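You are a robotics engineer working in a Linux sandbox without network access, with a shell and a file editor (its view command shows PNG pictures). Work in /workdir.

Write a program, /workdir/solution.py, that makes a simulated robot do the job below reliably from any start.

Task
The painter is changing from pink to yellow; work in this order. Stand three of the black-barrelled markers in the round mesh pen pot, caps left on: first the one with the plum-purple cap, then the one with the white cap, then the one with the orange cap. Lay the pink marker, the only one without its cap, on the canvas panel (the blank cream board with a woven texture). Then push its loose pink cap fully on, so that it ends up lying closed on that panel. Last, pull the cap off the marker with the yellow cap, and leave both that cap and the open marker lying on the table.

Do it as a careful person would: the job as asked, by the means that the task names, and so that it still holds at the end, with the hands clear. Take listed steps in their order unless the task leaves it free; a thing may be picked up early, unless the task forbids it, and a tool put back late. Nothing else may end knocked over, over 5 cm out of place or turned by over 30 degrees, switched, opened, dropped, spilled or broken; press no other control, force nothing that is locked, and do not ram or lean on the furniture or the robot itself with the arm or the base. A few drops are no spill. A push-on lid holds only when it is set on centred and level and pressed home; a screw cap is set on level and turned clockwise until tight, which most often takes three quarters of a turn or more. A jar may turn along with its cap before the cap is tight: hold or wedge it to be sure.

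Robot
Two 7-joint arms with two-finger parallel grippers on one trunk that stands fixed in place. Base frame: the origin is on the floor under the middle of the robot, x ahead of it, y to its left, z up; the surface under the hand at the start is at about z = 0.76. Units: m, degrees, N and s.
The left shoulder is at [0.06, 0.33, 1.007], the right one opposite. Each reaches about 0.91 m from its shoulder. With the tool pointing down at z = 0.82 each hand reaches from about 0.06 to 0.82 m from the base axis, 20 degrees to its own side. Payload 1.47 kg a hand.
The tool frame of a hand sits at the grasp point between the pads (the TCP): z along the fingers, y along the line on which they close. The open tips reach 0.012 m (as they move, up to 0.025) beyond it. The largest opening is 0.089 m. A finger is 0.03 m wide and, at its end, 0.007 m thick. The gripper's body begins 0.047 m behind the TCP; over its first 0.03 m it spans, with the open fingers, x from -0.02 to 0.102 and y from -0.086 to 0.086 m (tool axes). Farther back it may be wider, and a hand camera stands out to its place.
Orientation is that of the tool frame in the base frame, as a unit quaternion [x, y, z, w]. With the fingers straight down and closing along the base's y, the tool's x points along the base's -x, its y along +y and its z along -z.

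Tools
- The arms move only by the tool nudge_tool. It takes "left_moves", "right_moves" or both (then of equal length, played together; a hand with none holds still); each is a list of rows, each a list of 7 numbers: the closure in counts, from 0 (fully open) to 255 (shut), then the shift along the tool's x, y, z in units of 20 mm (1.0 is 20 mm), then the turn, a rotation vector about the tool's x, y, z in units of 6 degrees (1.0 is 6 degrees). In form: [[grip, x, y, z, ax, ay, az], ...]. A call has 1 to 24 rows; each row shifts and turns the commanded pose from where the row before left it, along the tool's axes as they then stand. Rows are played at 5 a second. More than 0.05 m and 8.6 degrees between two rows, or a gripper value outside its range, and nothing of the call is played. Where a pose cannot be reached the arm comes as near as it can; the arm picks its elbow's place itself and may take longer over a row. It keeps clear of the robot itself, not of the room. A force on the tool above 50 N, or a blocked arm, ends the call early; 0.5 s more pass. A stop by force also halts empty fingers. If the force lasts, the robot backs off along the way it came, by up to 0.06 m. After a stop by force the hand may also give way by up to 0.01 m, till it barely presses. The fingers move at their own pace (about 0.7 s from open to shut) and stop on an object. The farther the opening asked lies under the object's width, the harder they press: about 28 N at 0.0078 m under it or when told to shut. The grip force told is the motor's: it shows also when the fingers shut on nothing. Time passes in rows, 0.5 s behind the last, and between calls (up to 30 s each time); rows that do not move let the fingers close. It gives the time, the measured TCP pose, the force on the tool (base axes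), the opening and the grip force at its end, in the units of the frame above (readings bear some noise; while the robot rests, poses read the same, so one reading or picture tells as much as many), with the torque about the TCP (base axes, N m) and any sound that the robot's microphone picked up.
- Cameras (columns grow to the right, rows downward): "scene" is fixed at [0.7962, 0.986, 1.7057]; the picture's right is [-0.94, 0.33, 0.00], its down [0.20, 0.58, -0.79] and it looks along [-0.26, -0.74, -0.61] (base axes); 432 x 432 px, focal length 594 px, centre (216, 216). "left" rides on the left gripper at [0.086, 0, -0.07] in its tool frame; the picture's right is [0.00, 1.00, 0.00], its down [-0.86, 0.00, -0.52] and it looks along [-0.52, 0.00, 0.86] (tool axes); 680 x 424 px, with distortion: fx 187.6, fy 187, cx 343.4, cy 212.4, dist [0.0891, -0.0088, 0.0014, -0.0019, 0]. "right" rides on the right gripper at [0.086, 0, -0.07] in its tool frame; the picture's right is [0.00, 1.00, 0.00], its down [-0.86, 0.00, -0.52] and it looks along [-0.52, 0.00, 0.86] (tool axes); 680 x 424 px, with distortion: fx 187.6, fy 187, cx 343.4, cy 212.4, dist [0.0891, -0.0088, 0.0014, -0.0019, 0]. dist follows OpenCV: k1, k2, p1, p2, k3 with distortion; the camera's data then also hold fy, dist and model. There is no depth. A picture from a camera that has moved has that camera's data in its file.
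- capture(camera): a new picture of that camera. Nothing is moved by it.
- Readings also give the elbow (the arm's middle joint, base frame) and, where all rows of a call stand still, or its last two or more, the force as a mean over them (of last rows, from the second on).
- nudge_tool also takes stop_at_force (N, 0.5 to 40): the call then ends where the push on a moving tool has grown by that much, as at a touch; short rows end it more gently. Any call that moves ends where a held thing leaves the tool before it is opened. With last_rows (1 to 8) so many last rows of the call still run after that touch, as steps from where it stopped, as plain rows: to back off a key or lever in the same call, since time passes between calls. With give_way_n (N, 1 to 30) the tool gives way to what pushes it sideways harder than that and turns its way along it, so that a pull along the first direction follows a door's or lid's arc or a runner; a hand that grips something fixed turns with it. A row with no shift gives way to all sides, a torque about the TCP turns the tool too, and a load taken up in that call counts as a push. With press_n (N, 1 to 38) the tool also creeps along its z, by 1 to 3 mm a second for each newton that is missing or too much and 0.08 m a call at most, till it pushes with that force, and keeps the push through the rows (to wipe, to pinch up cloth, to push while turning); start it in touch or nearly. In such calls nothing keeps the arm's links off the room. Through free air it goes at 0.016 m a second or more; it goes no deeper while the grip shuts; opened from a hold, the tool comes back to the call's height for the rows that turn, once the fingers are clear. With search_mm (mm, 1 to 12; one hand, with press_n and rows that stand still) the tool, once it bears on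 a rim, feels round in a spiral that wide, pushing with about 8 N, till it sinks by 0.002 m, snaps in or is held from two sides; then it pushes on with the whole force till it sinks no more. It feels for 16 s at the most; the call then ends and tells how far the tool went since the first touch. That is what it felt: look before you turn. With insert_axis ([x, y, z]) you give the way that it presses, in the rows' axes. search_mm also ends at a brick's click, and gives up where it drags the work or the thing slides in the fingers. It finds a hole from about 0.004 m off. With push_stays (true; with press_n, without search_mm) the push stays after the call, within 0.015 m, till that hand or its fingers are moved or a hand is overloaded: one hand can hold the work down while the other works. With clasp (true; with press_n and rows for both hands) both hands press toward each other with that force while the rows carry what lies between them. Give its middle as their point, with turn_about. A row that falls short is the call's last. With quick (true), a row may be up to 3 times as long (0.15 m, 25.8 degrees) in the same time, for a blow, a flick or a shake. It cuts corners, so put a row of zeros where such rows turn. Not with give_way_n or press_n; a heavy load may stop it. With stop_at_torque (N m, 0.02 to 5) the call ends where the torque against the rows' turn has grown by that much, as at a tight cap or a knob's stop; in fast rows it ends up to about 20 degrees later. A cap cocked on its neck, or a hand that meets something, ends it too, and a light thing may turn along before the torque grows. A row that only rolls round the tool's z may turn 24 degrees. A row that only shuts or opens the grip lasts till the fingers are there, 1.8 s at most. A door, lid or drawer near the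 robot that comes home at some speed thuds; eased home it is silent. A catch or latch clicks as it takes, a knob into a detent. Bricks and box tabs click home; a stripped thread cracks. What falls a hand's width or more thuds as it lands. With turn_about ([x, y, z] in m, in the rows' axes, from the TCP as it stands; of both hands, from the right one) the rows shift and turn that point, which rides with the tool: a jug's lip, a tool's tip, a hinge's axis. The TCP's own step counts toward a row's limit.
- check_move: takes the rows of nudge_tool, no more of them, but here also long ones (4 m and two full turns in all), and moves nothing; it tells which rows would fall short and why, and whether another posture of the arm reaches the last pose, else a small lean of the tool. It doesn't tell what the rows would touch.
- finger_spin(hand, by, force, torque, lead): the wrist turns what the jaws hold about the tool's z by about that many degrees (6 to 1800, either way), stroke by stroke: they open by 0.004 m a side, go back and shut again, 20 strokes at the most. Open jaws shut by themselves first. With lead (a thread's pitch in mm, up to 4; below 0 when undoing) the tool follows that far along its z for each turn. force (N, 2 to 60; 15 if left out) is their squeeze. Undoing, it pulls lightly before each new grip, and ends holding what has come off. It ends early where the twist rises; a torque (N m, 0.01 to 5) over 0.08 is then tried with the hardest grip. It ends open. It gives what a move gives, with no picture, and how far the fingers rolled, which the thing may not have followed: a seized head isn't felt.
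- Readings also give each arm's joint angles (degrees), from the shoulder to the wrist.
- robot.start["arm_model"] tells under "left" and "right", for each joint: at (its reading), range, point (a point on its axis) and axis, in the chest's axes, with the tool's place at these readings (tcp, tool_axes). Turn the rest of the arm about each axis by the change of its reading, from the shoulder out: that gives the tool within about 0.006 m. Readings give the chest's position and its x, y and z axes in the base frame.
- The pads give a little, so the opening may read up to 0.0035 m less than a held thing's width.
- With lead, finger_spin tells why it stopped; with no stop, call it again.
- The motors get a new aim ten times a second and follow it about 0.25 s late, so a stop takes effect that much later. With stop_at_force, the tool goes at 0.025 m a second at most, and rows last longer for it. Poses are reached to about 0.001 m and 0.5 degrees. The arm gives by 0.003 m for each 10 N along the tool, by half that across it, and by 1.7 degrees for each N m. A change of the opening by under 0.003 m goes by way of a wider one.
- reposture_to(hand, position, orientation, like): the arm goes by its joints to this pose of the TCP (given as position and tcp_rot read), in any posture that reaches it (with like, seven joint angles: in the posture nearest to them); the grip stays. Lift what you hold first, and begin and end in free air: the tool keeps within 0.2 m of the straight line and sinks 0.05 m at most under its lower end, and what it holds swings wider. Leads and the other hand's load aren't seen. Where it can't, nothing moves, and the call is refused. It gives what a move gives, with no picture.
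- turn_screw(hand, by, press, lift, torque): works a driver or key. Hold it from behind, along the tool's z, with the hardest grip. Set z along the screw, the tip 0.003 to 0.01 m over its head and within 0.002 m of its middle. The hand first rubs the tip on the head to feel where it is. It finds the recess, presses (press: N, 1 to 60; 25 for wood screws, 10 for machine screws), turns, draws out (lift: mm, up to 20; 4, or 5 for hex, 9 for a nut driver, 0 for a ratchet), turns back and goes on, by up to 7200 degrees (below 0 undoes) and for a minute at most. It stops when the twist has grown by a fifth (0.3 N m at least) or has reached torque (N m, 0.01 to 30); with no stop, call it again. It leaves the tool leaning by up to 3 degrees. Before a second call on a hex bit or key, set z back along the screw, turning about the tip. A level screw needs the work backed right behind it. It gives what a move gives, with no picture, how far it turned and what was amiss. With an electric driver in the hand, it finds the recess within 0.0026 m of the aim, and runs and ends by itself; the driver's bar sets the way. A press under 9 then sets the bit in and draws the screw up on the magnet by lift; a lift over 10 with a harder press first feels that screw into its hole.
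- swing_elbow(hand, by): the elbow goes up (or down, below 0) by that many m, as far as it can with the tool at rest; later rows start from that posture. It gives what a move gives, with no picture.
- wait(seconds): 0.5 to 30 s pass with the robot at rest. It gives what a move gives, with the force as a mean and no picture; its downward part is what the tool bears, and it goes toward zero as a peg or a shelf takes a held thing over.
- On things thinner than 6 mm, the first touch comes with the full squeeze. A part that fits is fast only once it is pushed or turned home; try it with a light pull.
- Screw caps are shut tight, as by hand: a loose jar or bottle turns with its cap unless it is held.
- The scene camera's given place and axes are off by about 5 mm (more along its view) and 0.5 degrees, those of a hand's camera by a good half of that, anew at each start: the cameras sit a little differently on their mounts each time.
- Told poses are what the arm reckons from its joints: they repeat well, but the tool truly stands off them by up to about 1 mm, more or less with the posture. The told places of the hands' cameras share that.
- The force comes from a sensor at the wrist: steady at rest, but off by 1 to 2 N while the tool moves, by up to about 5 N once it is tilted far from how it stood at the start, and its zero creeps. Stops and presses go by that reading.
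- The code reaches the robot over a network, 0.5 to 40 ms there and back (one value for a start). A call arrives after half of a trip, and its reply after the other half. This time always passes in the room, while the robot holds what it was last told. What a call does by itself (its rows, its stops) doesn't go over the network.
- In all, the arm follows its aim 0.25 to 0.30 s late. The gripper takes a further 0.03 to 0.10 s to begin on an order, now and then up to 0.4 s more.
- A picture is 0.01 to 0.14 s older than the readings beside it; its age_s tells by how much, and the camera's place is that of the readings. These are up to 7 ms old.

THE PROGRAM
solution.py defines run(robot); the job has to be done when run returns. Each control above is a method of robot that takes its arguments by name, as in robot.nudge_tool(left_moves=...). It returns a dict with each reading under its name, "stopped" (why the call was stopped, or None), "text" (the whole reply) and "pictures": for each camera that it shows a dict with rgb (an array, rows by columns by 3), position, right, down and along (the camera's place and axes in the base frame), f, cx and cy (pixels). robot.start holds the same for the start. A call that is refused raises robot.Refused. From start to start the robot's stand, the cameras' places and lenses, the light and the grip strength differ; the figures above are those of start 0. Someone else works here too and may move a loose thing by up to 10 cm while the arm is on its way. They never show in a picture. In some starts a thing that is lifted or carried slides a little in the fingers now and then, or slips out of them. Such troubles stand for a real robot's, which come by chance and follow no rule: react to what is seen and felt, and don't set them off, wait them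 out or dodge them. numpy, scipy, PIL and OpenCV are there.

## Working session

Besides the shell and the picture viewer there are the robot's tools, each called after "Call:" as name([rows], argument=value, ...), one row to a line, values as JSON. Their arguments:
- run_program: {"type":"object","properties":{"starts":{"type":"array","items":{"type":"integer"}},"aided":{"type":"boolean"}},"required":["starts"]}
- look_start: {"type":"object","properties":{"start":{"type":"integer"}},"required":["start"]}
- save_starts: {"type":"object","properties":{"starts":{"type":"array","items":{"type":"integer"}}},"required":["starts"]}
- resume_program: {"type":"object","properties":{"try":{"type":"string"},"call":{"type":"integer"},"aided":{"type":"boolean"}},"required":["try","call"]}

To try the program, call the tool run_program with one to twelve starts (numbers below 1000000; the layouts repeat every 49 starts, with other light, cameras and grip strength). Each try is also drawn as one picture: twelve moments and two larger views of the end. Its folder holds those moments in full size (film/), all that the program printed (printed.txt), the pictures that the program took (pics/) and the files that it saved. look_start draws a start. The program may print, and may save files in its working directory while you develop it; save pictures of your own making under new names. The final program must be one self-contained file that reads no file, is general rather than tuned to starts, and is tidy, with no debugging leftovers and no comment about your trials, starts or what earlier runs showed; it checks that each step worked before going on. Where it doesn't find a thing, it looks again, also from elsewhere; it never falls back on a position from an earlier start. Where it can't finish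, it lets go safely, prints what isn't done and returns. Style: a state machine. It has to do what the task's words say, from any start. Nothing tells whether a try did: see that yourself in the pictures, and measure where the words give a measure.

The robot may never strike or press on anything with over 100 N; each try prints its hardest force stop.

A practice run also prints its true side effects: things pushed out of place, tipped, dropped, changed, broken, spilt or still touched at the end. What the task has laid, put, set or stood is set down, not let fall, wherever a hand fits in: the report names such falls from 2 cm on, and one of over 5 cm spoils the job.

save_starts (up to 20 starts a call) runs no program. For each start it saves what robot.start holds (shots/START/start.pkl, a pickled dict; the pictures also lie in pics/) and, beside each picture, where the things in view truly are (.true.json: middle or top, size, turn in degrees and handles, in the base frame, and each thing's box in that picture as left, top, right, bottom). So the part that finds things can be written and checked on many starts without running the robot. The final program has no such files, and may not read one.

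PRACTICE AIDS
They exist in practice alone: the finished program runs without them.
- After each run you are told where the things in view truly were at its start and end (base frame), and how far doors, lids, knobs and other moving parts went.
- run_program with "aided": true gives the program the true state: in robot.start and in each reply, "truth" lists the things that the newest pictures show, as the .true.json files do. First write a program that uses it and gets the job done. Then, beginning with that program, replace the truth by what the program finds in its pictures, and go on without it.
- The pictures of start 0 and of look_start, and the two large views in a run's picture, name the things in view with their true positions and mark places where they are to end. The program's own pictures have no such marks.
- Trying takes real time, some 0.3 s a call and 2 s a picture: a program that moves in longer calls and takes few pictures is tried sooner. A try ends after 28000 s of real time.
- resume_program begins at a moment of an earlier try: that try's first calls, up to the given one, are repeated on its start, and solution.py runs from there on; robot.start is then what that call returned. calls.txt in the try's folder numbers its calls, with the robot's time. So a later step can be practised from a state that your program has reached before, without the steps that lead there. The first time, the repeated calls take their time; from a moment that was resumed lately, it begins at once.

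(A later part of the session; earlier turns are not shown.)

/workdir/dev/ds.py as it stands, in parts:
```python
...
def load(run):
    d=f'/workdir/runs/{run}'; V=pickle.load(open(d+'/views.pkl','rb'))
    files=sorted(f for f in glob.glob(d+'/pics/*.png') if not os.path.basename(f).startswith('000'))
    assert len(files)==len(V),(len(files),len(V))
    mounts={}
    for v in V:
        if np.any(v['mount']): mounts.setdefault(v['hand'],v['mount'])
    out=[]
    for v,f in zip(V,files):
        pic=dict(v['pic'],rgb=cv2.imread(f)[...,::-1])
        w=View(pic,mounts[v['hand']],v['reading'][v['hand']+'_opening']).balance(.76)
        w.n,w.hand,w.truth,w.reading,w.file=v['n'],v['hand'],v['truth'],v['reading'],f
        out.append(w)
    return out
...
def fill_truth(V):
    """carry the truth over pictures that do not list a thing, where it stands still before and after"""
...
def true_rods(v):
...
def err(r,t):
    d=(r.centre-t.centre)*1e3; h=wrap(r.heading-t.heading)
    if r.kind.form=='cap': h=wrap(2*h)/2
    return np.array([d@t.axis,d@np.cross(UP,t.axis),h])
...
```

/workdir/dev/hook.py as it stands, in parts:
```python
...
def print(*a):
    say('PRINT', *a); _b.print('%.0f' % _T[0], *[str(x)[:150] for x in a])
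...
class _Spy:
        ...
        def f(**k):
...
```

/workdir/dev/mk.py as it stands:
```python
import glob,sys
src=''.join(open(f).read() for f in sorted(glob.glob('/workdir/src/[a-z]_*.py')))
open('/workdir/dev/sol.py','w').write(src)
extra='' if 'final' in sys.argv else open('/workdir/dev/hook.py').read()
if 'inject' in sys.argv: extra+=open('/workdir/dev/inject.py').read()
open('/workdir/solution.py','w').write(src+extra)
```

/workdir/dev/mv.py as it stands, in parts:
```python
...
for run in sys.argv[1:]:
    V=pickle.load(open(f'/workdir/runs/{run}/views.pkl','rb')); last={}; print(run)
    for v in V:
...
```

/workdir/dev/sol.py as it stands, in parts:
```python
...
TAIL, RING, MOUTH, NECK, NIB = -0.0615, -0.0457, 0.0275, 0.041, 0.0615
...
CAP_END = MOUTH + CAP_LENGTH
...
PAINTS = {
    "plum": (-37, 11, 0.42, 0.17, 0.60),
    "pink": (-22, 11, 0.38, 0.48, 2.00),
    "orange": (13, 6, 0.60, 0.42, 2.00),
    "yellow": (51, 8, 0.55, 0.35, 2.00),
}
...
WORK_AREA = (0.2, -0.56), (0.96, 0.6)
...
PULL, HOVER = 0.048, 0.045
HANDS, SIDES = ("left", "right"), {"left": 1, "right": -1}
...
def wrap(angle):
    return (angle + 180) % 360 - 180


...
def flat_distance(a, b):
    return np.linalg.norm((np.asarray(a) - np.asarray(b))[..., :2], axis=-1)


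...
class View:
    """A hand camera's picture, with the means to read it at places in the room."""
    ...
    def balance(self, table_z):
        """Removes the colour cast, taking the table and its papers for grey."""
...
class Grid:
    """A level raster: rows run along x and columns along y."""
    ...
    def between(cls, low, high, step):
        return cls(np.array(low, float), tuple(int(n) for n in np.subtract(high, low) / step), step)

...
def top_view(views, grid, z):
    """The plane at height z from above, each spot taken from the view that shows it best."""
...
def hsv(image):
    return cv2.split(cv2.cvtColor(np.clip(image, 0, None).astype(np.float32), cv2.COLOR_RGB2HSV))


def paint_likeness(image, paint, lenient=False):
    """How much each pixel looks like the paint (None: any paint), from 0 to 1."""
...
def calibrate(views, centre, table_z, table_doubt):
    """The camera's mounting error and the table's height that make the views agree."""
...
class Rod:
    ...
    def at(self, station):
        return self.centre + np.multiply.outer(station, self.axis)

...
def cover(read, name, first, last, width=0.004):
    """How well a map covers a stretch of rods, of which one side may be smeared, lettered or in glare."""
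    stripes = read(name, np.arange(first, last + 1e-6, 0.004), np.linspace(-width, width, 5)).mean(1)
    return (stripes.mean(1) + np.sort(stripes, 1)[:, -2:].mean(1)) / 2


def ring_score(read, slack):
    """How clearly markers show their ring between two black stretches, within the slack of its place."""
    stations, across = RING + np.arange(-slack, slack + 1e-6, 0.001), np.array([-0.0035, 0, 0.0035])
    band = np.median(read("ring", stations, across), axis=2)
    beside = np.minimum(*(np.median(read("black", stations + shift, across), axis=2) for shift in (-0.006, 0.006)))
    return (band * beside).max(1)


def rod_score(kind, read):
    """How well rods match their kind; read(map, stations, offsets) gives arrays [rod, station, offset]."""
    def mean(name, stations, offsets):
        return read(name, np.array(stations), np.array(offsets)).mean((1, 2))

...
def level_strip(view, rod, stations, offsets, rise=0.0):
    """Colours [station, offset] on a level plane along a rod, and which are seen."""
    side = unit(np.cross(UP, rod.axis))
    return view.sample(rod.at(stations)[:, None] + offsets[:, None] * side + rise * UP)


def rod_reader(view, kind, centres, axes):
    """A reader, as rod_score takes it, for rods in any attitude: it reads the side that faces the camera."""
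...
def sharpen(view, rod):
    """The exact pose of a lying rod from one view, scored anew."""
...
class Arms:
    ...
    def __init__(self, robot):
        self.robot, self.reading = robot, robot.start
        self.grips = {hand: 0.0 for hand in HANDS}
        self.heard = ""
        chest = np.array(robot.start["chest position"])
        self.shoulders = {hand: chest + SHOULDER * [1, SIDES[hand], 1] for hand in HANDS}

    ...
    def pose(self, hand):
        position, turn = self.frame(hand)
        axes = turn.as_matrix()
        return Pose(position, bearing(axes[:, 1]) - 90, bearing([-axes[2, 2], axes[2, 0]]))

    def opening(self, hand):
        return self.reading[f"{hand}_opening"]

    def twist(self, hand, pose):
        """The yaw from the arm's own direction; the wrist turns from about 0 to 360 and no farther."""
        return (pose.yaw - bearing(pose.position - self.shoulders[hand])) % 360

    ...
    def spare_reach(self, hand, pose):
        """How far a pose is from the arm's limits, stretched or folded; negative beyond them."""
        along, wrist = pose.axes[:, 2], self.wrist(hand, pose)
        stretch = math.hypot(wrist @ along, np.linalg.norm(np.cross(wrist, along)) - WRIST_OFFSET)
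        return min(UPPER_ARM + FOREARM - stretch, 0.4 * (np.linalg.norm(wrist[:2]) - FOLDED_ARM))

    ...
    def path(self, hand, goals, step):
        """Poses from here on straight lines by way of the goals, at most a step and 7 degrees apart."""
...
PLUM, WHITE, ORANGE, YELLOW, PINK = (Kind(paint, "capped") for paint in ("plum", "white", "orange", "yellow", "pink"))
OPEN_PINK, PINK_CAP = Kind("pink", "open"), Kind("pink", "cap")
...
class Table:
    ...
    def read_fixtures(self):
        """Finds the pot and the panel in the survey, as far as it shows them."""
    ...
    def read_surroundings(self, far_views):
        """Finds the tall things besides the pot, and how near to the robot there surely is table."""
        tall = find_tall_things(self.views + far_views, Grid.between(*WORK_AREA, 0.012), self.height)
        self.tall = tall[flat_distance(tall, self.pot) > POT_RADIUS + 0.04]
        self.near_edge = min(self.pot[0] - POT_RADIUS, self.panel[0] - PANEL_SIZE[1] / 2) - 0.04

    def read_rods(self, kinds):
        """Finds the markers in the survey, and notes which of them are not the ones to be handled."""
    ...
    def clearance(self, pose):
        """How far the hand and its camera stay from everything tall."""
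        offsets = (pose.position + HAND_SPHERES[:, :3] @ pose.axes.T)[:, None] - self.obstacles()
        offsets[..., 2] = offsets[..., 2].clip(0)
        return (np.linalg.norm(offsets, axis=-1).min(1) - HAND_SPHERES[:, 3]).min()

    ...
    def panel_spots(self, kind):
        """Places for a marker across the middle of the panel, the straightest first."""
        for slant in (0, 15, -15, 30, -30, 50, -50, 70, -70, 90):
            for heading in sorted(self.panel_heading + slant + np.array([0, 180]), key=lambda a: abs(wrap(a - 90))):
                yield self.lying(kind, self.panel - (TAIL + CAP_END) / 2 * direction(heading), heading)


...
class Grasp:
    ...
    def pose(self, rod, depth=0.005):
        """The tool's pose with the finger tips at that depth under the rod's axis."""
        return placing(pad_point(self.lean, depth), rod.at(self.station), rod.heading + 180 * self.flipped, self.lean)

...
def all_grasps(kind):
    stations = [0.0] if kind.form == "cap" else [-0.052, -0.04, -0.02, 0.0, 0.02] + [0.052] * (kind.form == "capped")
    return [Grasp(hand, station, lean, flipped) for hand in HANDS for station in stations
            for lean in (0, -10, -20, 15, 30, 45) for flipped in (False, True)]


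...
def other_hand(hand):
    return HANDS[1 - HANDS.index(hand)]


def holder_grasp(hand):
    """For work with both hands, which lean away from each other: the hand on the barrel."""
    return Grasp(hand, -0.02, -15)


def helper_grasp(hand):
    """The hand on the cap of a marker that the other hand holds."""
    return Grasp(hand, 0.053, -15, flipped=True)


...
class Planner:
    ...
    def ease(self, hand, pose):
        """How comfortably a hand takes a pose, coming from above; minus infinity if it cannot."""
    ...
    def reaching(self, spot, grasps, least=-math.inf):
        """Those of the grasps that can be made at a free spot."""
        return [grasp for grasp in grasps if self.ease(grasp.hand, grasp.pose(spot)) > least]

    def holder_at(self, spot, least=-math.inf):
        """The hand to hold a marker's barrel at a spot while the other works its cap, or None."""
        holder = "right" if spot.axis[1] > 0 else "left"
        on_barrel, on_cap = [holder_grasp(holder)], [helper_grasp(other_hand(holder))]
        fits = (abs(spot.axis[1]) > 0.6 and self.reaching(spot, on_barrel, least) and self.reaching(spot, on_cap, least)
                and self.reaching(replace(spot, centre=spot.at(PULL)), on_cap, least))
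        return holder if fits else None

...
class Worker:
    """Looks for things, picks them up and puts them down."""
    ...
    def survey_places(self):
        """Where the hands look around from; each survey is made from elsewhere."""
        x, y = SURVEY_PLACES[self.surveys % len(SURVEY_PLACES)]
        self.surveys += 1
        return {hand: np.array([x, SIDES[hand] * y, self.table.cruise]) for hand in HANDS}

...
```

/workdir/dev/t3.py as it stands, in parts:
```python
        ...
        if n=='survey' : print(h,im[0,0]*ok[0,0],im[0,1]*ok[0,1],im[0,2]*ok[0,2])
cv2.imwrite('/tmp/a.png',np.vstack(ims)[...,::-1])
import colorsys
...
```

```bash
cd /workdir/dev; python3 mk.py; cat > t30.py <<'E'
from ds import *
import json
run=sys.argv[1]
V=load(run)
class R: pass
r=R(); r.start={'chest position':[0,0,1.007],**V[11].reading}
w=Worker(r); t=w.table; t.views=V[:12]; t.read_fixtures()
far=[]
for h in HANDS:
    p=json.load(open(f'/workdir/runs/{run}/pics/000_{h}.json')); p=p.get('camera',p) if isinstance(p.get('camera'),dict) else p
    p['rgb']=cv2.imread(f'/workdir/runs/{run}/pics/000_{h}.png')[...,::-1]
    m=[v for v in pickle.load(open(f'/workdir/runs/{run}/views.pkl','rb')) if v['hand']==h and np.any(v['mount'])][0]['mount']
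    far.append(View(p,m))
t.read_surroundings(far); t.read_rods(w.loose)
print(t.pot,t.panel,t.panel_heading,len(t.tall))
g=Grid.between(*WORK_AREA,0.001); im,seen=top_view(t.views,g,.76); im=(im.clip(0,1)*255).astype(np.uint8).copy()
for p in t.tall:
    c=((p[:2]-g.corner)/g.step).astype(int); cv2.circle(im,(c[1],c[0]),3,(255,0,0),-1)
cv2.imwrite('/tmp/a.png',im[::-1,::-1,::-1])
print(t.tall[flat_distance(t.tall,t.panel)<.2])
for s in list(t.panel_spots(OPEN_PINK))[:6]:
    h="right" if s.axis[1]>0 else "left"
    a,b=holder_grasp(h),helper_grasp(other_hand(h))
    print(s.heading,w.planner.holder_at(s),[(round(w.planner.ease(g.hand,g.pose(x)),2),round(t.clearance(g.pose(x)),3),round(w.arms.spare_reach(g.hand,g.pose(x)),3),round(w.arms.twist(g.hand,g.pose(x)))) for g,x in ((a,s),(b,s),(b,replace(s,centre=s.at(PULL))))])
E
python3 t30.py 014_start9
```

```text
[ 0.48 -0.1   0.76] [0.43 0.15 0.76] 90.0 27
[]
90.0 right [(np.float64(1.83), np.float64(0.046), np.float64(0.124), 39), (np.float64(1.94), np.float64(0.213), np.float64(0.059), 289), (np.float64(1.99), np.float64(0.26), np.float64(0.057), 282)]
-90.00000000000001 None [(np.float64(1.92), np.float64(0.186), np.float64(0.061), 293), (np.float64(1.36), np.float64(0.02), np.float64(0.117), 41), (-inf, np.float64(-0.018), np.float64(0.104), 44)]
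105.00000000000001 right [(np.float64(2.0), np.float64(0.041), np.float64(0.131), 55), (np.float64(1.69), np.float64(0.214), np.float64(0.048), 305), (np.float64(1.57), np.float64(0.262), np.float64(0.04), 299)]
-75.00000000000003 None [(np.float64(1.73), np.float64(0.187), np.float64(0.053), 308), (np.float64(1.35), np.float64(0.014), np.float64(0.126), 57), (-inf, np.float64(-0.028), np.float64(0.118), 61)]
75.0 right [(np.float64(1.57), np.float64(0.064), np.float64(0.119), 24), (np.float64(2.0), np.float64(0.208), np.float64(0.071), 274), (np.float64(2.0), np.float64(0.254), np.float64(0.074), 267)]
-105.0 left [(np.float64(2.0), np.float64(0.183), np.float64(0.07), 278), (np.float64(1.49), np.float64(0.048), np.float64(0.109), 25), (np.float64(1.12), np.float64(0.029), np.float64(0.093), 27)]
```

View /tmp/a.png

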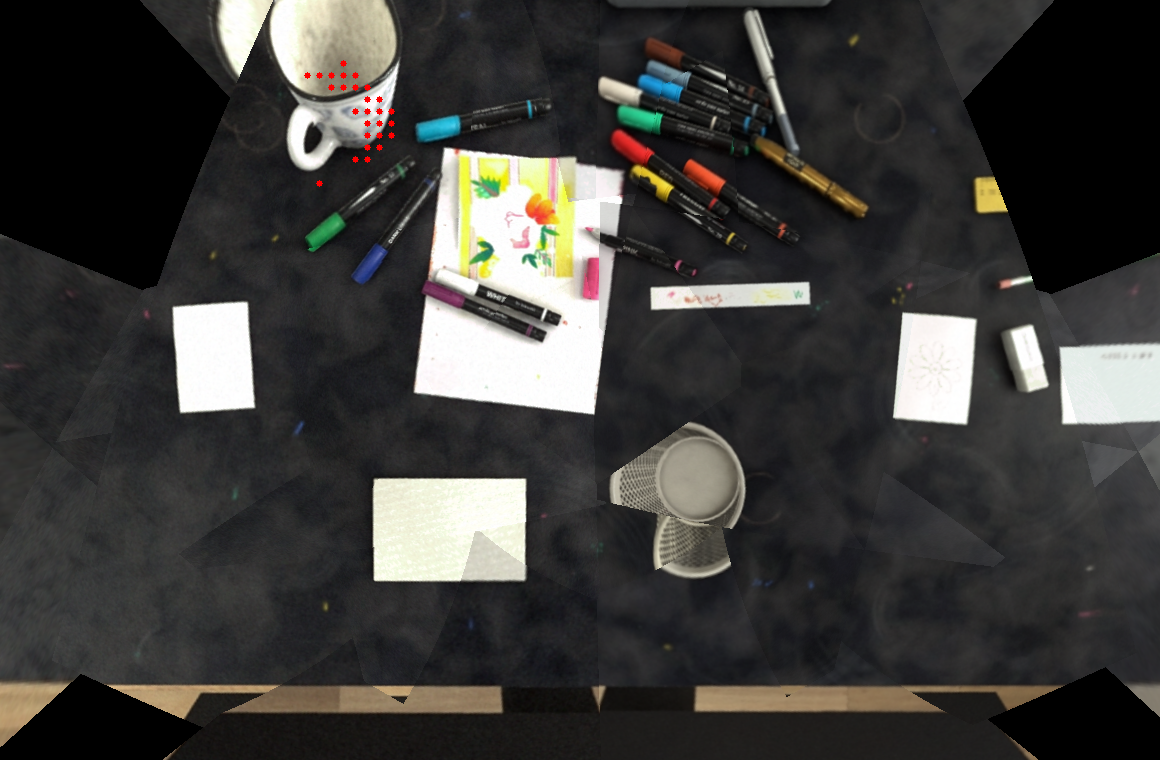

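```bash
cd /workdir/dev; head -30 ../runs/014_start9/log.txt | cut -c1-200; grep -n -B3 -A12 "400.3 > lay_pink" ../runs/014_start9/log.txt | cut -c1-200 | head -50; diff <(head -1788 ../runs/014_start9/solution.py) sol.py | head
```

```text
   0.0 PRINT scenario A
   2.6    reposture right [[415.9, -202.8, 1074.3] y0 l-0] [83, -33, -47, 118, -24, 86, -138] [48, -22, -23, 119, -9, 81, -152] 0.0011
   6.7    reposture right [[379.5, -459.5, 1009.9] y-52 l0] [23, -33, -36, 134, -20, 75, -132] [-5, -27, -14, 134, -7, 72, -144] 0.0004
  11.1    reposture left [[580.1, 150.1, 940.2] y11 l0] [54, 21, -40, 100, 15, 65, -160] [17, 17, 2, 100, 0, 63, -150] 0.0008
  11.1    pic 7 left
  14.9    pic 9 left
  18.7    pic 11 left
  22.5    pic 13 left
  26.2    pic 16 left
  33.2    pic 19 left
  39.6    pic 22 right
  43.4    pic 24 right
  47.2    pic 26 right
  51.0    pic 28 right
  54.7    pic 31 right
  61.7    pic 34 right
  61.7    calibrate -> ([0.0018, 0.0004, -0.0012, 0.0034, -0.0028, 0.0034], 0.7611)
  61.7    calibrate -> ([-0.0004, -0.0024, 0.0029, -0.0045, 0.0003, -0.0002], 0.7591)
  61.7    find_pot -> ([0.4805, -0.101, 0.7601], 0.6209)
  61.7    find_panel -> ([0.432, 0.15, 0.7641], 90.0000, 0.9585)
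  75.3    feel right 2 True [[460.0, -319.5, 785.2] y-75 l-0] left [0.0, -0.5, -11.8] [0.7, -0.1, 0.1]
  76.5    touch_table right -> 0.7599
  76.5    calibrate -> ([0.002, 0.0002, -0.0018, 0.0035, -0.0031, 0.0032], 0.7599)
  76.5    calibrate -> ([-0.0003, -0.0023, 0.0035, -0.0046, -0.0001, -0.0], 0.7599)
  76.5    find -> <capped plum marker [646.4, 111.3, 766.4] h65.9 e0.0 s0.98 err(0.3 -2.5 -0.6) tilt89>
  76.5    find -> <capped white marker [659.4, 98.5, 766.4] h68.7 e0.0 s1.00 err(0.1 -1.5 -1.6) tilt89>
  76.5    find -> <capped orange marker [750.5, -144.6, 766.4] h57.1 e0.0 s0.98 err(0.8 -2.4 -0.6) tilt89>
  76.5    find -> <capped yellow marker [745.5, -97.1, 766.4] h55.7 e0.0 s0.78 err(-1.2 -3.8 -0.6) tilt89>
  76.5    find -> <open pink marker [708.1, -38.8, 765.9] h69.9 e0.0 s1.00 err(0.9 -1.9 -0.1) tilt90>
  76.5    find -> <pink cap [680.0, 10.5, 766.9] h175.6 e0.0 s0.98 err(-2.1 0.3 -1.1) tilt90>
156- 400.3    pic 191 right
157- 400.3    find_pot -> ([0.4815, -0.1, 0.7599], 0.6560)
158- 400.3    fit_standing -> <capped orange marker [463.0, -104.4, 822.2] h-116.6 e68.7 s0.80 err(0.4 2.5 -1.8) tilt21>
159: 400.3 > lay_pink
160- 400.3 PRINT Setback (lay the pink marker on the panel): the hands have no room over the panel
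161- 400.3 > let_go
162- 401.4 > lay_pink
163- 401.4 PRINT Setback (lay the pink marker on the panel): the hands have no room over the panel
164- 401.4 > let_go
165- 402.5 > lay_pink
166- 402.5 PRINT Setback (lay the pink marker on the panel): the hands have no room over the panel
167- 402.5 > let_go
168- 403.5 > lay_pink
169- 403.5 PRINT Setback (lay the pink marker on the panel): the hands have no room over the panel
170- 403.5 > let_go
171- 404.5 > lay_pink
```

```bash
cd /workdir/dev; cat > t31.py <<'E'
from ds import *
import json
def startpics(run):
    out={}
    for h in HANDS:
        p=json.load(open(f'/workdir/runs/{run}/pics/000_{h}.json'))
        p['rgb']=cv2.imread(f'/workdir/runs/{run}/pics/000_{h}.png')[...,::-1]; out[h]=p
    return out
if __name__=='__main__':
  for run in sys.argv[1:]:
    V=load(run); raw=pickle.load(open(f'/workdir/runs/{run}/views.pkl','rb'))
    class R: pass
    r=R(); r.start={'chest position':[0,0,1.007],**V[11].reading}
    w=Worker(r); t=w.table; t.views=V[:12]; t.height=.7601; t.read_fixtures()
    sp=startpics(run)
    t.read_surroundings([View(sp[h],[v for v in raw if v['hand']==h and np.any(v['mount'])][0]['mount']) for h in HANDS])
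    print(run,len(t.tall),t.tall[t.tall[:,0]<.7].round(3).tolist())
    w.arms.reading=dict(r.start,**raw[-1]['reading'])
    grasps=[g for g in all_grasps(OPEN_PINK) if abs(g.lean)<25]
    for s in list(t.panel_spots(OPEN_PINK))[:2]: print(s.heading,w.planner.holder_at(s),len(w.planner.reaching(s,grasps)))
E
python3 t31.py 014_start9; cat ../runs/014_start9/pics/000_left.json | head -c 900; grep -n "chest" ../runs/014_start9/*.txt | head -3
```

```text
014_start9 28 []
90.0 right 79
-90.00000000000001 None 74
{"position": [0.2606, 0.1843, 1.2101], "right": [0.0013, 1.0, -0.0003], "down": [0.8556, -0.0009, 0.5177], "along": [0.5177, -0.001, -0.8556], "f": 187.6, "cx": 343.4, "cy": 212.4, "fy": 187.0, "dist": [0.0891, -0.0088, 0.0014, -0.0019, 0], "model": "radial", "age_s": 0.041}
```

```bash
cd /workdir/dev; cat > t32.py <<'E'
from t31 import *
def replay(run):
    d=f'/workdir/runs/{run}'; raw=pickle.load(open(d+'/views.pkl','rb'))
    files=sorted(f for f in glob.glob(d+'/pics/*.png') if not os.path.basename(f).startswith('000'))
    V=[View(dict(v['pic'],rgb=cv2.imread(f)[...,::-1]),np.zeros(6),v['reading'][v['hand']+'_opening']).balance(.76) for v,f in list(zip(raw,files))[:12]]
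    class R: pass
    r=R(); r.start={'chest position':[0,0,1.007],**raw[11]['reading']}
    w=Worker(r); t=w.table; t.views=V; places=w.survey_places()
    fits=[calibrate(vs,places[h],.76,.01) for h,vs in zip(HANDS,(V[:6],V[6:]))]
    t.height=np.mean([f[1] for f in fits]); t.read_fixtures(); sp=startpics(run)
    far=[View(sp[h],f[0]) for h,f in zip(HANDS,fits)]
    t.read_surroundings(far)
    return w,far
if __name__=='__main__':
  for run in sys.argv[1:]:
    w,far=replay(run); t=w.table
    print(run,t.height,len(t.tall),t.tall[t.tall[:,0]<.7].round(3).tolist())
    grasps=[g for g in all_grasps(OPEN_PINK) if abs(g.lean)<25]
    for s in list(t.panel_spots(OPEN_PINK))[:2]: print(s.heading,w.planner.holder_at(s),len(w.planner.reaching(s,grasps)))
E
python3 t32.py 014_start9; sed -n 30,160p ../runs/014_start9/log.txt | cut -c1-170 | grep -v "pic " | head -70
```

```text
014_start9 0.7600912518555663 27 [[0.452, 0.16, 0.835]]
90.0 None 24
-90.00000000000001 None 4
  76.5    find -> <pink cap [680.0, 10.5, 766.9] h175.6 e0.0 s0.98 err(-2.1 0.3 -1.1) tilt90>
  76.5 > pot_marker capped plum marker
  76.5    potting_yaw None -> (250.0000, (left, right))
 108.7    find -> <capped plum marker [645.8, 112.4, 766.4] h66.4 e0.0 s0.98 err(1.1 -1.5 -0.6) tilt89>
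 108.7 > roll_aside <capped plum marker [645.8, 112.4, 766.4] h66.4 e0.0 s0.98 err(1.1 -1.5 -0.6) tilt89> G(left 0 0)
 115.2    feel left 1.5 True [[649.8, 110.7, 797.5] y66 l-0] left [-0.7, 0.3, -2.9] [0.1, 0.4, 0.3]
 123.5    find -> <capped plum marker [636.2, 116.8, 766.4] h66.7 e0.0 s0.98 err(0.7 -2.1 -0.6) tilt89>
 123.5    rooms [0.0255, 0.0093] [0.04, 0.0195]
 123.5 > close_on <capped plum marker [636.2, 116.8, 766.4] h66.7 e0.0 s0.98 err(0.7 -2.1 -0.6) tilt89> G(left -52 0) view
 129.5    feel left 2.5 False [[616.3, 69.0, 788.2] y67 l-0] left [-0.7, 0.0, 0.8] [0.2, 0.6, -0.1]
 130.6    set_fingers left 0.0000 -> 0.0120
 132.6 > put_down left <capped plum marker [560.0, 280.0, 766.4] h180.0 e0.0 s1.00 err(74.0 -163.0 -0.6) tilt89>
 140.7    reposture left [[611.5, 278.9, 940.3] y-180 l-0] [36, 21, -36, 99, 13, 65, -4] [1, 17, 5, 99, -1, 64, 6] 0.0008
 144.5 > set_down_here left
 148.0    feel left 1.5 True [[612.5, 280.3, 787.9] y-180 l-0] left [-0.6, 0.3, -5.6] [-0.2, 0.3, 0.1]
 149.2    set_fingers left 0.0170 -> 0.0173
 162.1    find -> <capped plum marker [562.3, 279.7, 766.4] h-178.5 e0.0 s0.98 err(-1.3 0.4 -0.6) tilt89>
 162.1    rooms [0.0245, 0.0245] [0.04, 0.04]
 162.1 > close_on <capped plum marker [562.3, 279.7, 766.4] h-178.5 e0.0 s0.98 err(-1.3 0.4 -0.6) tilt89> G(right 55 45) view
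 167.7    feel right 2.5 False [[500.0, 277.8, 789.1] y-179 l45] left [0.1, 0.2, 0.6] [0.9, 0.1, 0.2]
 168.8    set_fingers right 0.0000 -> 0.0139
 170.8 > lower_into_pot right
 170.8 PRINT INJECT drop capped plum marker
 174.0    dropping at [[491.4, 159.4, 964.4] y-158 l22]
 175.1       >> 75 heard: thud
 175.1    set_fingers right 0.0300 -> 0.0304
 177.5    set_fingers right 0.0000 -> 0.0000
 178.5 PRINT Setback (stand the plum marker in the pot): the right arm was stopped: the held thing left the tool
 178.5 > let_go
 179.5 > pot_marker capped plum marker
 181.9    reposture right [[491.4, 159.7, 964.5] y-158 l22] [23, 26, 35, 93, -35, 50, 50] [41, 23, 12, 94, -22, 46, 42] 0.0009
 185.9    find_pot -> ([0.4815, -0.1, 0.7599], 0.8692)
 185.9    fit_standing -> <capped plum marker [462.0, -121.1, 826.2] h-123.5 e84.9 s0.00 err(254.2 125.2 56.2) tilt87>
 185.9    potting_yaw 250.0000 -> (250.0000, (left, right))
 185.9 > look_for capped plum marker
 188.8    find -> <capped plum marker [499.0, 160.5, 766.4] h-158.7 e0.0 s0.96 err(-1.1 -0.2 -3.6) tilt87>
 198.9    find -> <capped plum marker [499.6, 159.2, 766.4] h-159.8 e0.0 s0.72 err(-1.2 1.3 -3.6) tilt87>
 198.9    rooms [0.0255, 0.0255] [0.04, 0.04]
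 198.9 > close_on <capped plum marker [499.6, 159.2, 766.4] h-159.8 e0.0 s0.72 err(-1.2 1.3 -3.6) tilt87> G(left -52 0) view
 204.5    feel left 2.5 False [[548.4, 176.8, 788.6] y-160 l-0] left [-0.0, 0.3, 0.4] [0.1, -0.1, 0.1]
 205.6    set_fingers left 0.0000 -> 0.0120
 207.6 > put_down left <capped plum marker [560.0, 280.0, 766.4] h180.0 e0.0 s1.00 err(-62.0 -120.0 -3.6) tilt87>
 214.9 > set_down_here left
 218.3    feel left 1.5 True [[612.6, 280.2, 788.8] y-180 l-0] left [0.1, 0.0, -6.1] [0.0, 0.1, 0.2]
 219.4    set_fingers left 0.0170 -> 0.0173
 232.3    find -> <capped plum marker [560.0, 279.6, 766.4] h179.7 e0.0 s1.00 err(-1.0 0.4 -0.6) tilt90>
 232.3    rooms [0.0245, 0.0245] [0.04, 0.04]
 232.3 > close_on <capped plum marker [560.0, 279.6, 766.4] h179.7 e0.0 s1.00 err(-1.0 0.4 -0.6) tilt90> G(right 55 45) view
 238.1    feel right 2.5 False [[497.1, 280.0, 790.5] y-180 l45] left [0.7, -0.0, -0.8] [0.6, 0.0, 0.0]
 239.3    set_fingers right 0.0000 -> 0.0139
 241.2 > lower_into_pot right
 249.4    reposture right [[472.9, -121.4, 1026.2] y-110 l-33] [1, 27, 48, 81, -32, 112, -22] [50, 20, -17, 83, -14, 104, -37] 0.0005
 249.4    fit_held -> <capped plum marker [469.5, -129.9, 960.7] h-110.1 e76.6 s0.62 err(-0.2 0.4 -0.3) tilt12>
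 249.4    find_pot -> ([0.4815, -0.101, 0.7599], 0.7251)
 254.1    feel right 2.5 False [[478.7, -110.9, 966.5] y-110 l-34] left [-0.8, 0.1, 0.1] [0.5, -0.1, -0.1]
 254.1    find_pot -> ([0.4815, -0.101, 0.7599], 0.5241)
 258.2    feel right 2.5 False [[483.1, -97.8, 896.5] y-110 l-34] left [-0.0, 1.1, -0.3] [0.5, -0.1, -0.2]
 260.9    feel right 1.5 True [[483.9, -96.1, 891.1] y-110 l-34] left [0.6, 3.3, -14.5] [0.2, -0.2, 0.6]
 262.0    set_fingers right 0.0210 -> 0.0211
 268.4    find_pot -> ([0.4815, -0.1, 0.7599], 0.7941)
 268.4    fit_standing -> <capped plum marker [477.2, -119.7, 823.2] h-101.3 e71.4 s0.67 err(3.4 1.9 -0.8) tilt20>
 268.4 > pot_marker capped white marker
 268.4    potting_yaw 250.0000 -> (250.0000, (left, right))
 278.2    find -> <capped white marker [659.3, 98.1, 766.4] h70.1 e0.0 s1.00 err(-0.4 -1.5 -1.6) tilt89>
 278.2    rooms [0.0245, 0.0245] [0.04, 0.04]
 278.2 > close_on <capped white marker [659.3, 98.1, 766.4] h70.1 e0.0 s1.00 err(-0.4 -1.5 -1.6) tilt89> G(left 55 45) view
 284.8    feel left 2.5 False [[680.3, 156.6, 792.4] y70 l45] left [0.2, 0.0, -0.2] [0.0, 0.1, -1.3]
 286.0    set_fingers left 0.0000 -> 0.0139
 288.0 > lower_into_pot left
 296.5    fit_held -> <capped white marker [484.4, -132.8, 960.1] h-109.7 e77.5 s0.62 err(-1.0 -0.9 0.1) tilt11>
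```

```bash
cd /workdir/dev; cat > t33.py <<'E'
from t32 import *
out={}
for run in sys.argv[1:]:
    try: w,far=replay(run)
    except Exception as e: print(run,'fail',repr(e)[:80]); continue
    t=w.table; T=t.pot+[.24,.15,0]
    from scipy.cluster.hierarchy import fcluster,linkage
    lab=fcluster(linkage(t.tall[:,:2]),.03,'distance') if len(t.tall)>1 else np.ones(len(t.tall))
    print(run,[(int((lab==l).sum()),(t.tall[lab==l].mean(0)-T).round(2).tolist()) for l in set(lab)],flush=True)
E
(python3 t33.py $(ls ../runs | grep -E "^01[0-4]") > /tmp/t33.txt 2>&1 &) 
cat > t34.py <<'E'
from ds import *
run=sys.argv[1]; V=fill_truth(load(run)); tiles=[]
for v in V:
    tr=true_rods(v).get(YELLOW)
    if tr is None: continue
    if not level_strip(v,tr,np.linspace(TAIL,CAP_END,12),np.array([-.008,.008]))[1].all(): continue
    if np.linalg.norm(v.position-tr.centre)>.36: continue
    s=sharpen(v,tr); read=rod_reader(v,YELLOW,tr.centre[None],tr.axis[None])
    parts=[cover(read,'black',-.058,-.052),cover(read,'black',-.038,-.006),cover(read,'black',-.004,.022),cover(read,'paint',.031,.047,.005),cover(read,'paint',.048,.064,.005),ring_score(read,.003),rod_score(YELLOW,read)]
    print(v.n,v.hand,'%.2f'%np.linalg.norm(v.position-tr.centre),'%.2f'%s.score,err(s,tr),np.ravel(parts))
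    im,_=level_strip(v,tr,np.arange(-.08,.09,.0004),np.arange(-.02,.02,.0004),.003); im=(im.transpose(1,0,2).clip(0,1)*255).astype(np.uint8).copy()
    cv2.putText(im,str(v.n),(2,14),0,.5,(255,0,0)); tiles.append(im)
tiles=tiles[:30]; tiles+= [tiles[0]*0]*(-len(tiles)%3)
cv2.imwrite('/tmp/a.png',np.vstack([np.hstack(tiles[i:i+3]) for i in range(0,len(tiles),3)])[...,::-1])
E
python3 t34.py 014_start11
```

```text
9 left 0.35 0.44 [-7.25 -3.08  0.01] [0.9  0.89 0.98 0.31 0.39 0.85 0.31]
22 right 0.26 0.30 [-2.49 -1.67 -2.58] [0.95 0.9  0.94 0.23 0.2  0.92 0.23]
24 right 0.26 0.61 [-2.25 -1.52  0.46] [1.   0.95 0.91 0.58 0.77 0.98 0.58]
94 left 0.33 0.65 [-8.5  -8.63 -1.25] [0.93 0.99 1.   0.13 0.   0.   0.  ]
99 left 0.30 0.66 [-10.75  -6.02   0.34] [0.88 0.95 0.96 0.25 0.14 0.   0.  ]
129 right 0.30 0.72 [-2.25 -1.25  0.46] [1.   0.94 0.86 0.62 0.77 0.93 0.62]
252 right 0.28 0.16 [-3.23 -3.28 -1.82] [0.93 0.92 0.95 0.33 0.45 0.97 0.33]
254 right 0.28 0.49 [-2.9  -1.87  0.01] [0.94 0.92 0.96 0.36 0.46 0.99 0.36]
296 left 0.34 0.76 [-8.   -2.74  0.  ] [0.55 0.94 0.85 0.56 0.47 0.   0.  ]
300 left 0.32 0.62 [-7.25 -2.77  0.  ] [0.88 0.87 0.93 0.52 0.64 0.68 0.52]
308 left 0.35 0.70 [-7.52 -3.51 -0.52] [0.64 0.95 0.85 0.54 0.55 0.   0.  ]
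311 right 0.28 0.73 [-2.88 -0.69  0.38] [1.   0.94 0.93 0.67 0.73 0.97 0.67]
313 right 0.26 0.27 [-2.   -2.08 -2.78] [0.99 0.95 0.93 0.38 0.56 0.96 0.38]
315 right 0.24 0.48 [-2.75 -1.65  0.46] [0.94 0.92 0.87 0.37 0.64 0.88 0.37]
317 right 0.27 0.59 [-4.25 -1.4   0.23] [1.   0.91 0.94 0.59 0.79 0.97 0.59]
370 left 0.35 0.62 [-7.   -2.86  0.01] [0.93 0.89 0.99 0.45 0.37 0.94 0.45]
383 right 0.26 0.40 [-2.   -1.82 -2.46] [0.99 0.92 0.94 0.26 0.22 0.96 0.26]
385 right 0.26 0.55 [-2.25 -1.41  0.46] [1.   0.92 0.9  0.49 0.7  0.96 0.49]
414 right 0.17 0.22 [-2.5  -0.21  0.11] [1.   0.88 0.82 0.23 0.74 0.99 0.23]
416 right 0.26 0.42 [-2.25 -0.38 -0.23] [1.   0.91 0.84 0.39 0.8  0.94 0.39]
```

View /tmp/a.png

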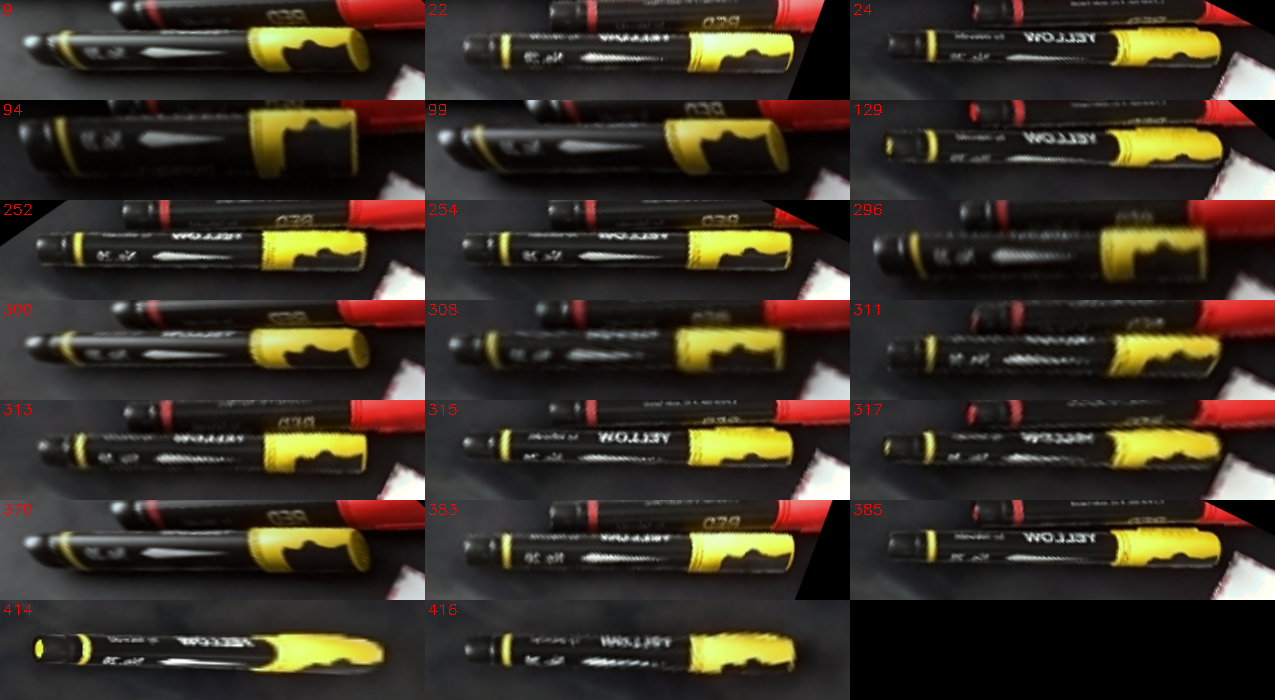

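```bash
cd /workdir/dev; cat > t35.py <<'E'
from ds import *
for run in sys.argv[1:]:
    try: V=fill_truth(load(run))
    except Exception as e: print(run,'fail'); continue
    res={}
    for v in V:
        for k,tr in true_rods(v).items():
            if k.form=='open' or k.paint=='white' or abs(tr.axis[2])>.1 or np.linalg.norm(v.position-tr.centre)>.32: continue
            st=np.arange(.030,.064,.001) if k.form=='capped' else np.arange(-.016,.016,.001)
            c,seen=level_strip(v,tr,st,np.arange(-.004,.0041,.001),.004)
            if not seen.all(): continue
            h,s,val=hsv(c); m=(s>.3)&(val>.12)&(np.abs(wrap(h-PAINTS[k.paint][0]))<40)
            if m.mean()>.25: res.setdefault((k.paint,v.hand),[]).append([np.median(wrap(h[m])),np.median(s[m]),np.median(val[m]),np.median(paint_likeness(c,k.paint)[m])])
    print(run,' | '.join('%s%s h%.0f..%.0f s%.2f v%.2f..%.2f L%.2f'%(p[:2],h[0],a[:,0].min(),a[:,0].max(),a[:,1].min(),a[:,2].min(),a[:,2].max(),a[:,3].min()) for (p,h),a in sorted((k,np.array(x)) for k,x in res.items())),flush=True)
E
python3 t35.py $(ls ../runs | grep -E "^01[0124]"); cat /tmp/t33.txt
```

```text
010_start2 fail
010_start3 fail
010_start4 fail
011_start0 orl h11..11 s0.81 v0.82..0.82 L0.93 | orr h12..12 s0.83 v0.75..0.87 L0.97 | pil h-25..-18 s0.61 v0.71..0.88 L0.93 | pir h-22..-21 s0.62 v0.80..0.90 L0.99 | pll h-38..-33 s0.52 v0.25..0.41 L0.93 | yel h49..49 s0.78 v0.69..0.81 L0.96 | yer h48..49 s0.83 v0.75..0.83 L0.93
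011_start1 orr h11..12 s0.70 v0.77..0.89 L0.94 | pil h-23..-20 s0.61 v0.52..0.81 L0.96 | pir h-24..-22 s0.53 v0.82..0.90 L0.95 | pll h-40..-34 s0.53 v0.27..0.40 L0.97 | yel h48..48 s0.71 v0.59..0.59 L0.92 | yer h49..57 s0.66 v0.72..0.91 L0.77
011_start2 orl h10..10 s0.83 v0.70..0.70 L0.90 | orr h11..12 s0.82 v0.72..0.92 L0.96 | pil h-24..-19 s0.60 v0.49..0.87 L0.96 | pir h-23..-23 s0.56 v0.91..0.99 L0.98 | pll h-40..-37 s0.56 v0.30..0.39 L0.95 | yel h47..49 s0.68 v0.57..0.80 L0.88 | yer h48..49 s0.80 v0.74..0.91 L0.94
011_start3 orl h12..12 s0.84 v0.96..0.96 L0.99 | orr h11..14 s0.79 v0.77..0.94 L0.95 | pil h-23..-17 s0.53 v0.64..1.00 L0.89 | pir h-32..-20 s0.43 v0.84..0.94 L0.69 | pll h-41..-32 s0.55 v0.34..0.48 L0.92 | yel h49..50 s0.77 v0.58..1.00 L0.93 | yer h48..60 s0.72 v0.78..0.96 L0.46
012_start5 orr h11..12 s0.82 v0.71..0.80 L0.96 | pil h-23..-19 s0.61 v0.61..0.92 L0.96 | pir h-21..-21 s0.56 v0.85..0.91 L0.95 | pll h-38..-35 s0.53 v0.31..0.40 L0.98 | yel h48..50 s0.70 v0.67..0.80 L0.95 | yer h49..50 s0.77 v0.77..0.82 L0.96
012_start6 orl h12..12 s0.81 v0.94..0.94 L0.97 | orr h11..11 s0.81 v0.90..0.94 L0.93 | pil h-25..-20 s0.54 v0.77..0.96 L0.97 | pir h-22..-22 s0.62 v0.92..0.92 L1.00 | pll h-40..-35 s0.53 v0.34..0.40 L0.97 | yel h48..51 s0.68 v0.82..0.96 L0.94 | yer h48..49 s0.81 v0.70..0.86 L0.92
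012_start7 orl h12..12 s0.77 v0.94..0.94 L0.98 | orr h12..14 s0.73 v0.76..0.88 L0.99 | pil h-30..-19 s0.49 v0.56..0.91 L0.79 | pir h-32..-22 s0.44 v0.83..0.87 L0.64 | pll h-40..-35 s0.52 v0.28..0.41 L0.97 | yel h49..49 s0.68 v0.84..0.84 L0.96 | yer h50..59 s0.71 v0.73..0.88 L0.54
012_start8 orl h13..13 s0.71 v0.92..0.92 L0.99 | orr h12..12 s0.81 v0.88..0.88 L1.00 | pil h-31..-18 s0.53 v0.60..0.91 L0.72 | pir h-23..-23 s0.62 v0.83..0.83 L0.99 | pll h-40..-34 s0.55 v0.32..0.44 L0.97 | yel h48..50 s0.69 v0.79..0.84 L0.93 | yer h49..58 s0.66 v0.77..0.92 L0.67
014_start10 orl h12..12 s0.64 v0.90..0.90 L0.98 | orr h14..16 s0.71 v0.96..0.97 L0.89 | pil h-26..-20 s0.52 v0.53..0.93 L0.93 | pir h-26..-21 s0.55 v0.80..0.97 L0.81 | pll h-40..-35 s0.56 v0.28..0.41 L0.97 | yel h48..51 s0.67 v0.66..0.92 L0.92 | yer h49..63 s0.50 v0.70..1.00 L0.26
014_start11 orr h13..16 s0.65 v0.82..0.92 L0.88 | pil h-26..-16 s0.50 v0.44..0.84 L0.66 | pir h-28..-26 s0.46 v0.88..0.88 L0.74 | pll h-39..-35 s0.56 v0.30..0.39 L0.98 | plr h-35..-35 s0.63 v0.35..0.35 L0.98 | yel h45..50 s0.74 v0.29..0.76 L0.45 | yer h53..69 s0.52 v0.86..1.00 L0.07
014_start12 orr h11..12 s0.83 v0.78..0.87 L0.97 | pil h-23..-20 s0.62 v0.58..0.78 L0.98 | pll h-39..-36 s0.57 v0.31..0.36 L0.98 | yer h49..55 s0.74 v0.82..0.93 L0.86
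014_start13 orl h12..12 s0.82 v0.92..0.92 L0.99 | orr h11..12 s0.79 v0.71..0.89 L0.95 | pil h-23..-20 s0.63 v0.69..0.91 L0.98 | pir h-22..-20 s0.61 v0.69..0.89 L0.98 | pll h-37..-34 s0.52 v0.35..0.42 L0.96 | plr h-35..-35 s0.54 v0.38..0.38 L0.97 | yel h47..49 s0.67 v0.66..0.81 L0.91 | yer h48..52 s0.70 v0.65..0.87 L0.94
014_start14 orl h12..12 s0.81 v0.88..0.88 L0.99 | orr h11..12 s0.82 v0.78..0.84 L0.96 | pil h-25..-21 s0.55 v0.76..0.91 L0.97 | pir h-21..-20 s0.64 v0.68..0.80 L0.98 | pll h-39..-35 s0.53 v0.37..0.42 L0.98 | yel h49..49 s0.71 v0.76..0.76 L0.96 | yer h48..50 s0.68 v0.75..0.91 L0.92
014_start9 orr h12..12 s0.81 v0.84..0.92 L0.97 | pil h-26..-19 s0.57 v0.71..0.94 L0.86 | pir h-23..-22 s0.58 v0.89..0.96 L0.99 | pll h-39..-33 s0.53 v0.32..0.47 L0.93 | plr h-37..-35 s0.54 v0.37..0.44 L0.99 | yel h48..49 s0.66 v0.71..0.89 L0.92 | yer h49..49 s0.83 v0.86..0.86 L0.95
010_start2 fail FileNotFoundError(2, 'No such file or directory')
010_start3 fail FileNotFoundError(2, 'No such file or directory')
010_start4 fail FileNotFoundError(2, 'No such file or directory')
011_start0 [(15, [0.12, 0.18, 0.09])]
011_start1 [(28, [0.13, 0.19, 0.09])]
011_start2 [(15, [0.13, 0.18, 0.09])]
011_start3 [(39, [0.12, 0.2, 0.09])]
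012_start5 [(31, [0.13, 0.19, 0.09]), (1, [0.06, 0.23, 0.07])]
012_start6 [(15, [0.13, 0.19, 0.09])]
012_start7 [(40, [0.12, 0.2, 0.09])]
012_start8 [(16, [0.12, 0.18, 0.09]), (1, [-0.15, -0.36, 0.07])]
013_start101 [(38, [0.13, 0.2, 0.09]), (1, [0.06, 0.23, 0.07])]
013_start102 [(14, [0.13, 0.18, 0.09])]
013_start103 [(28, [0.13, 0.19, 0.09])]
013_start104 [(13, [0.13, 0.18, 0.09])]
```

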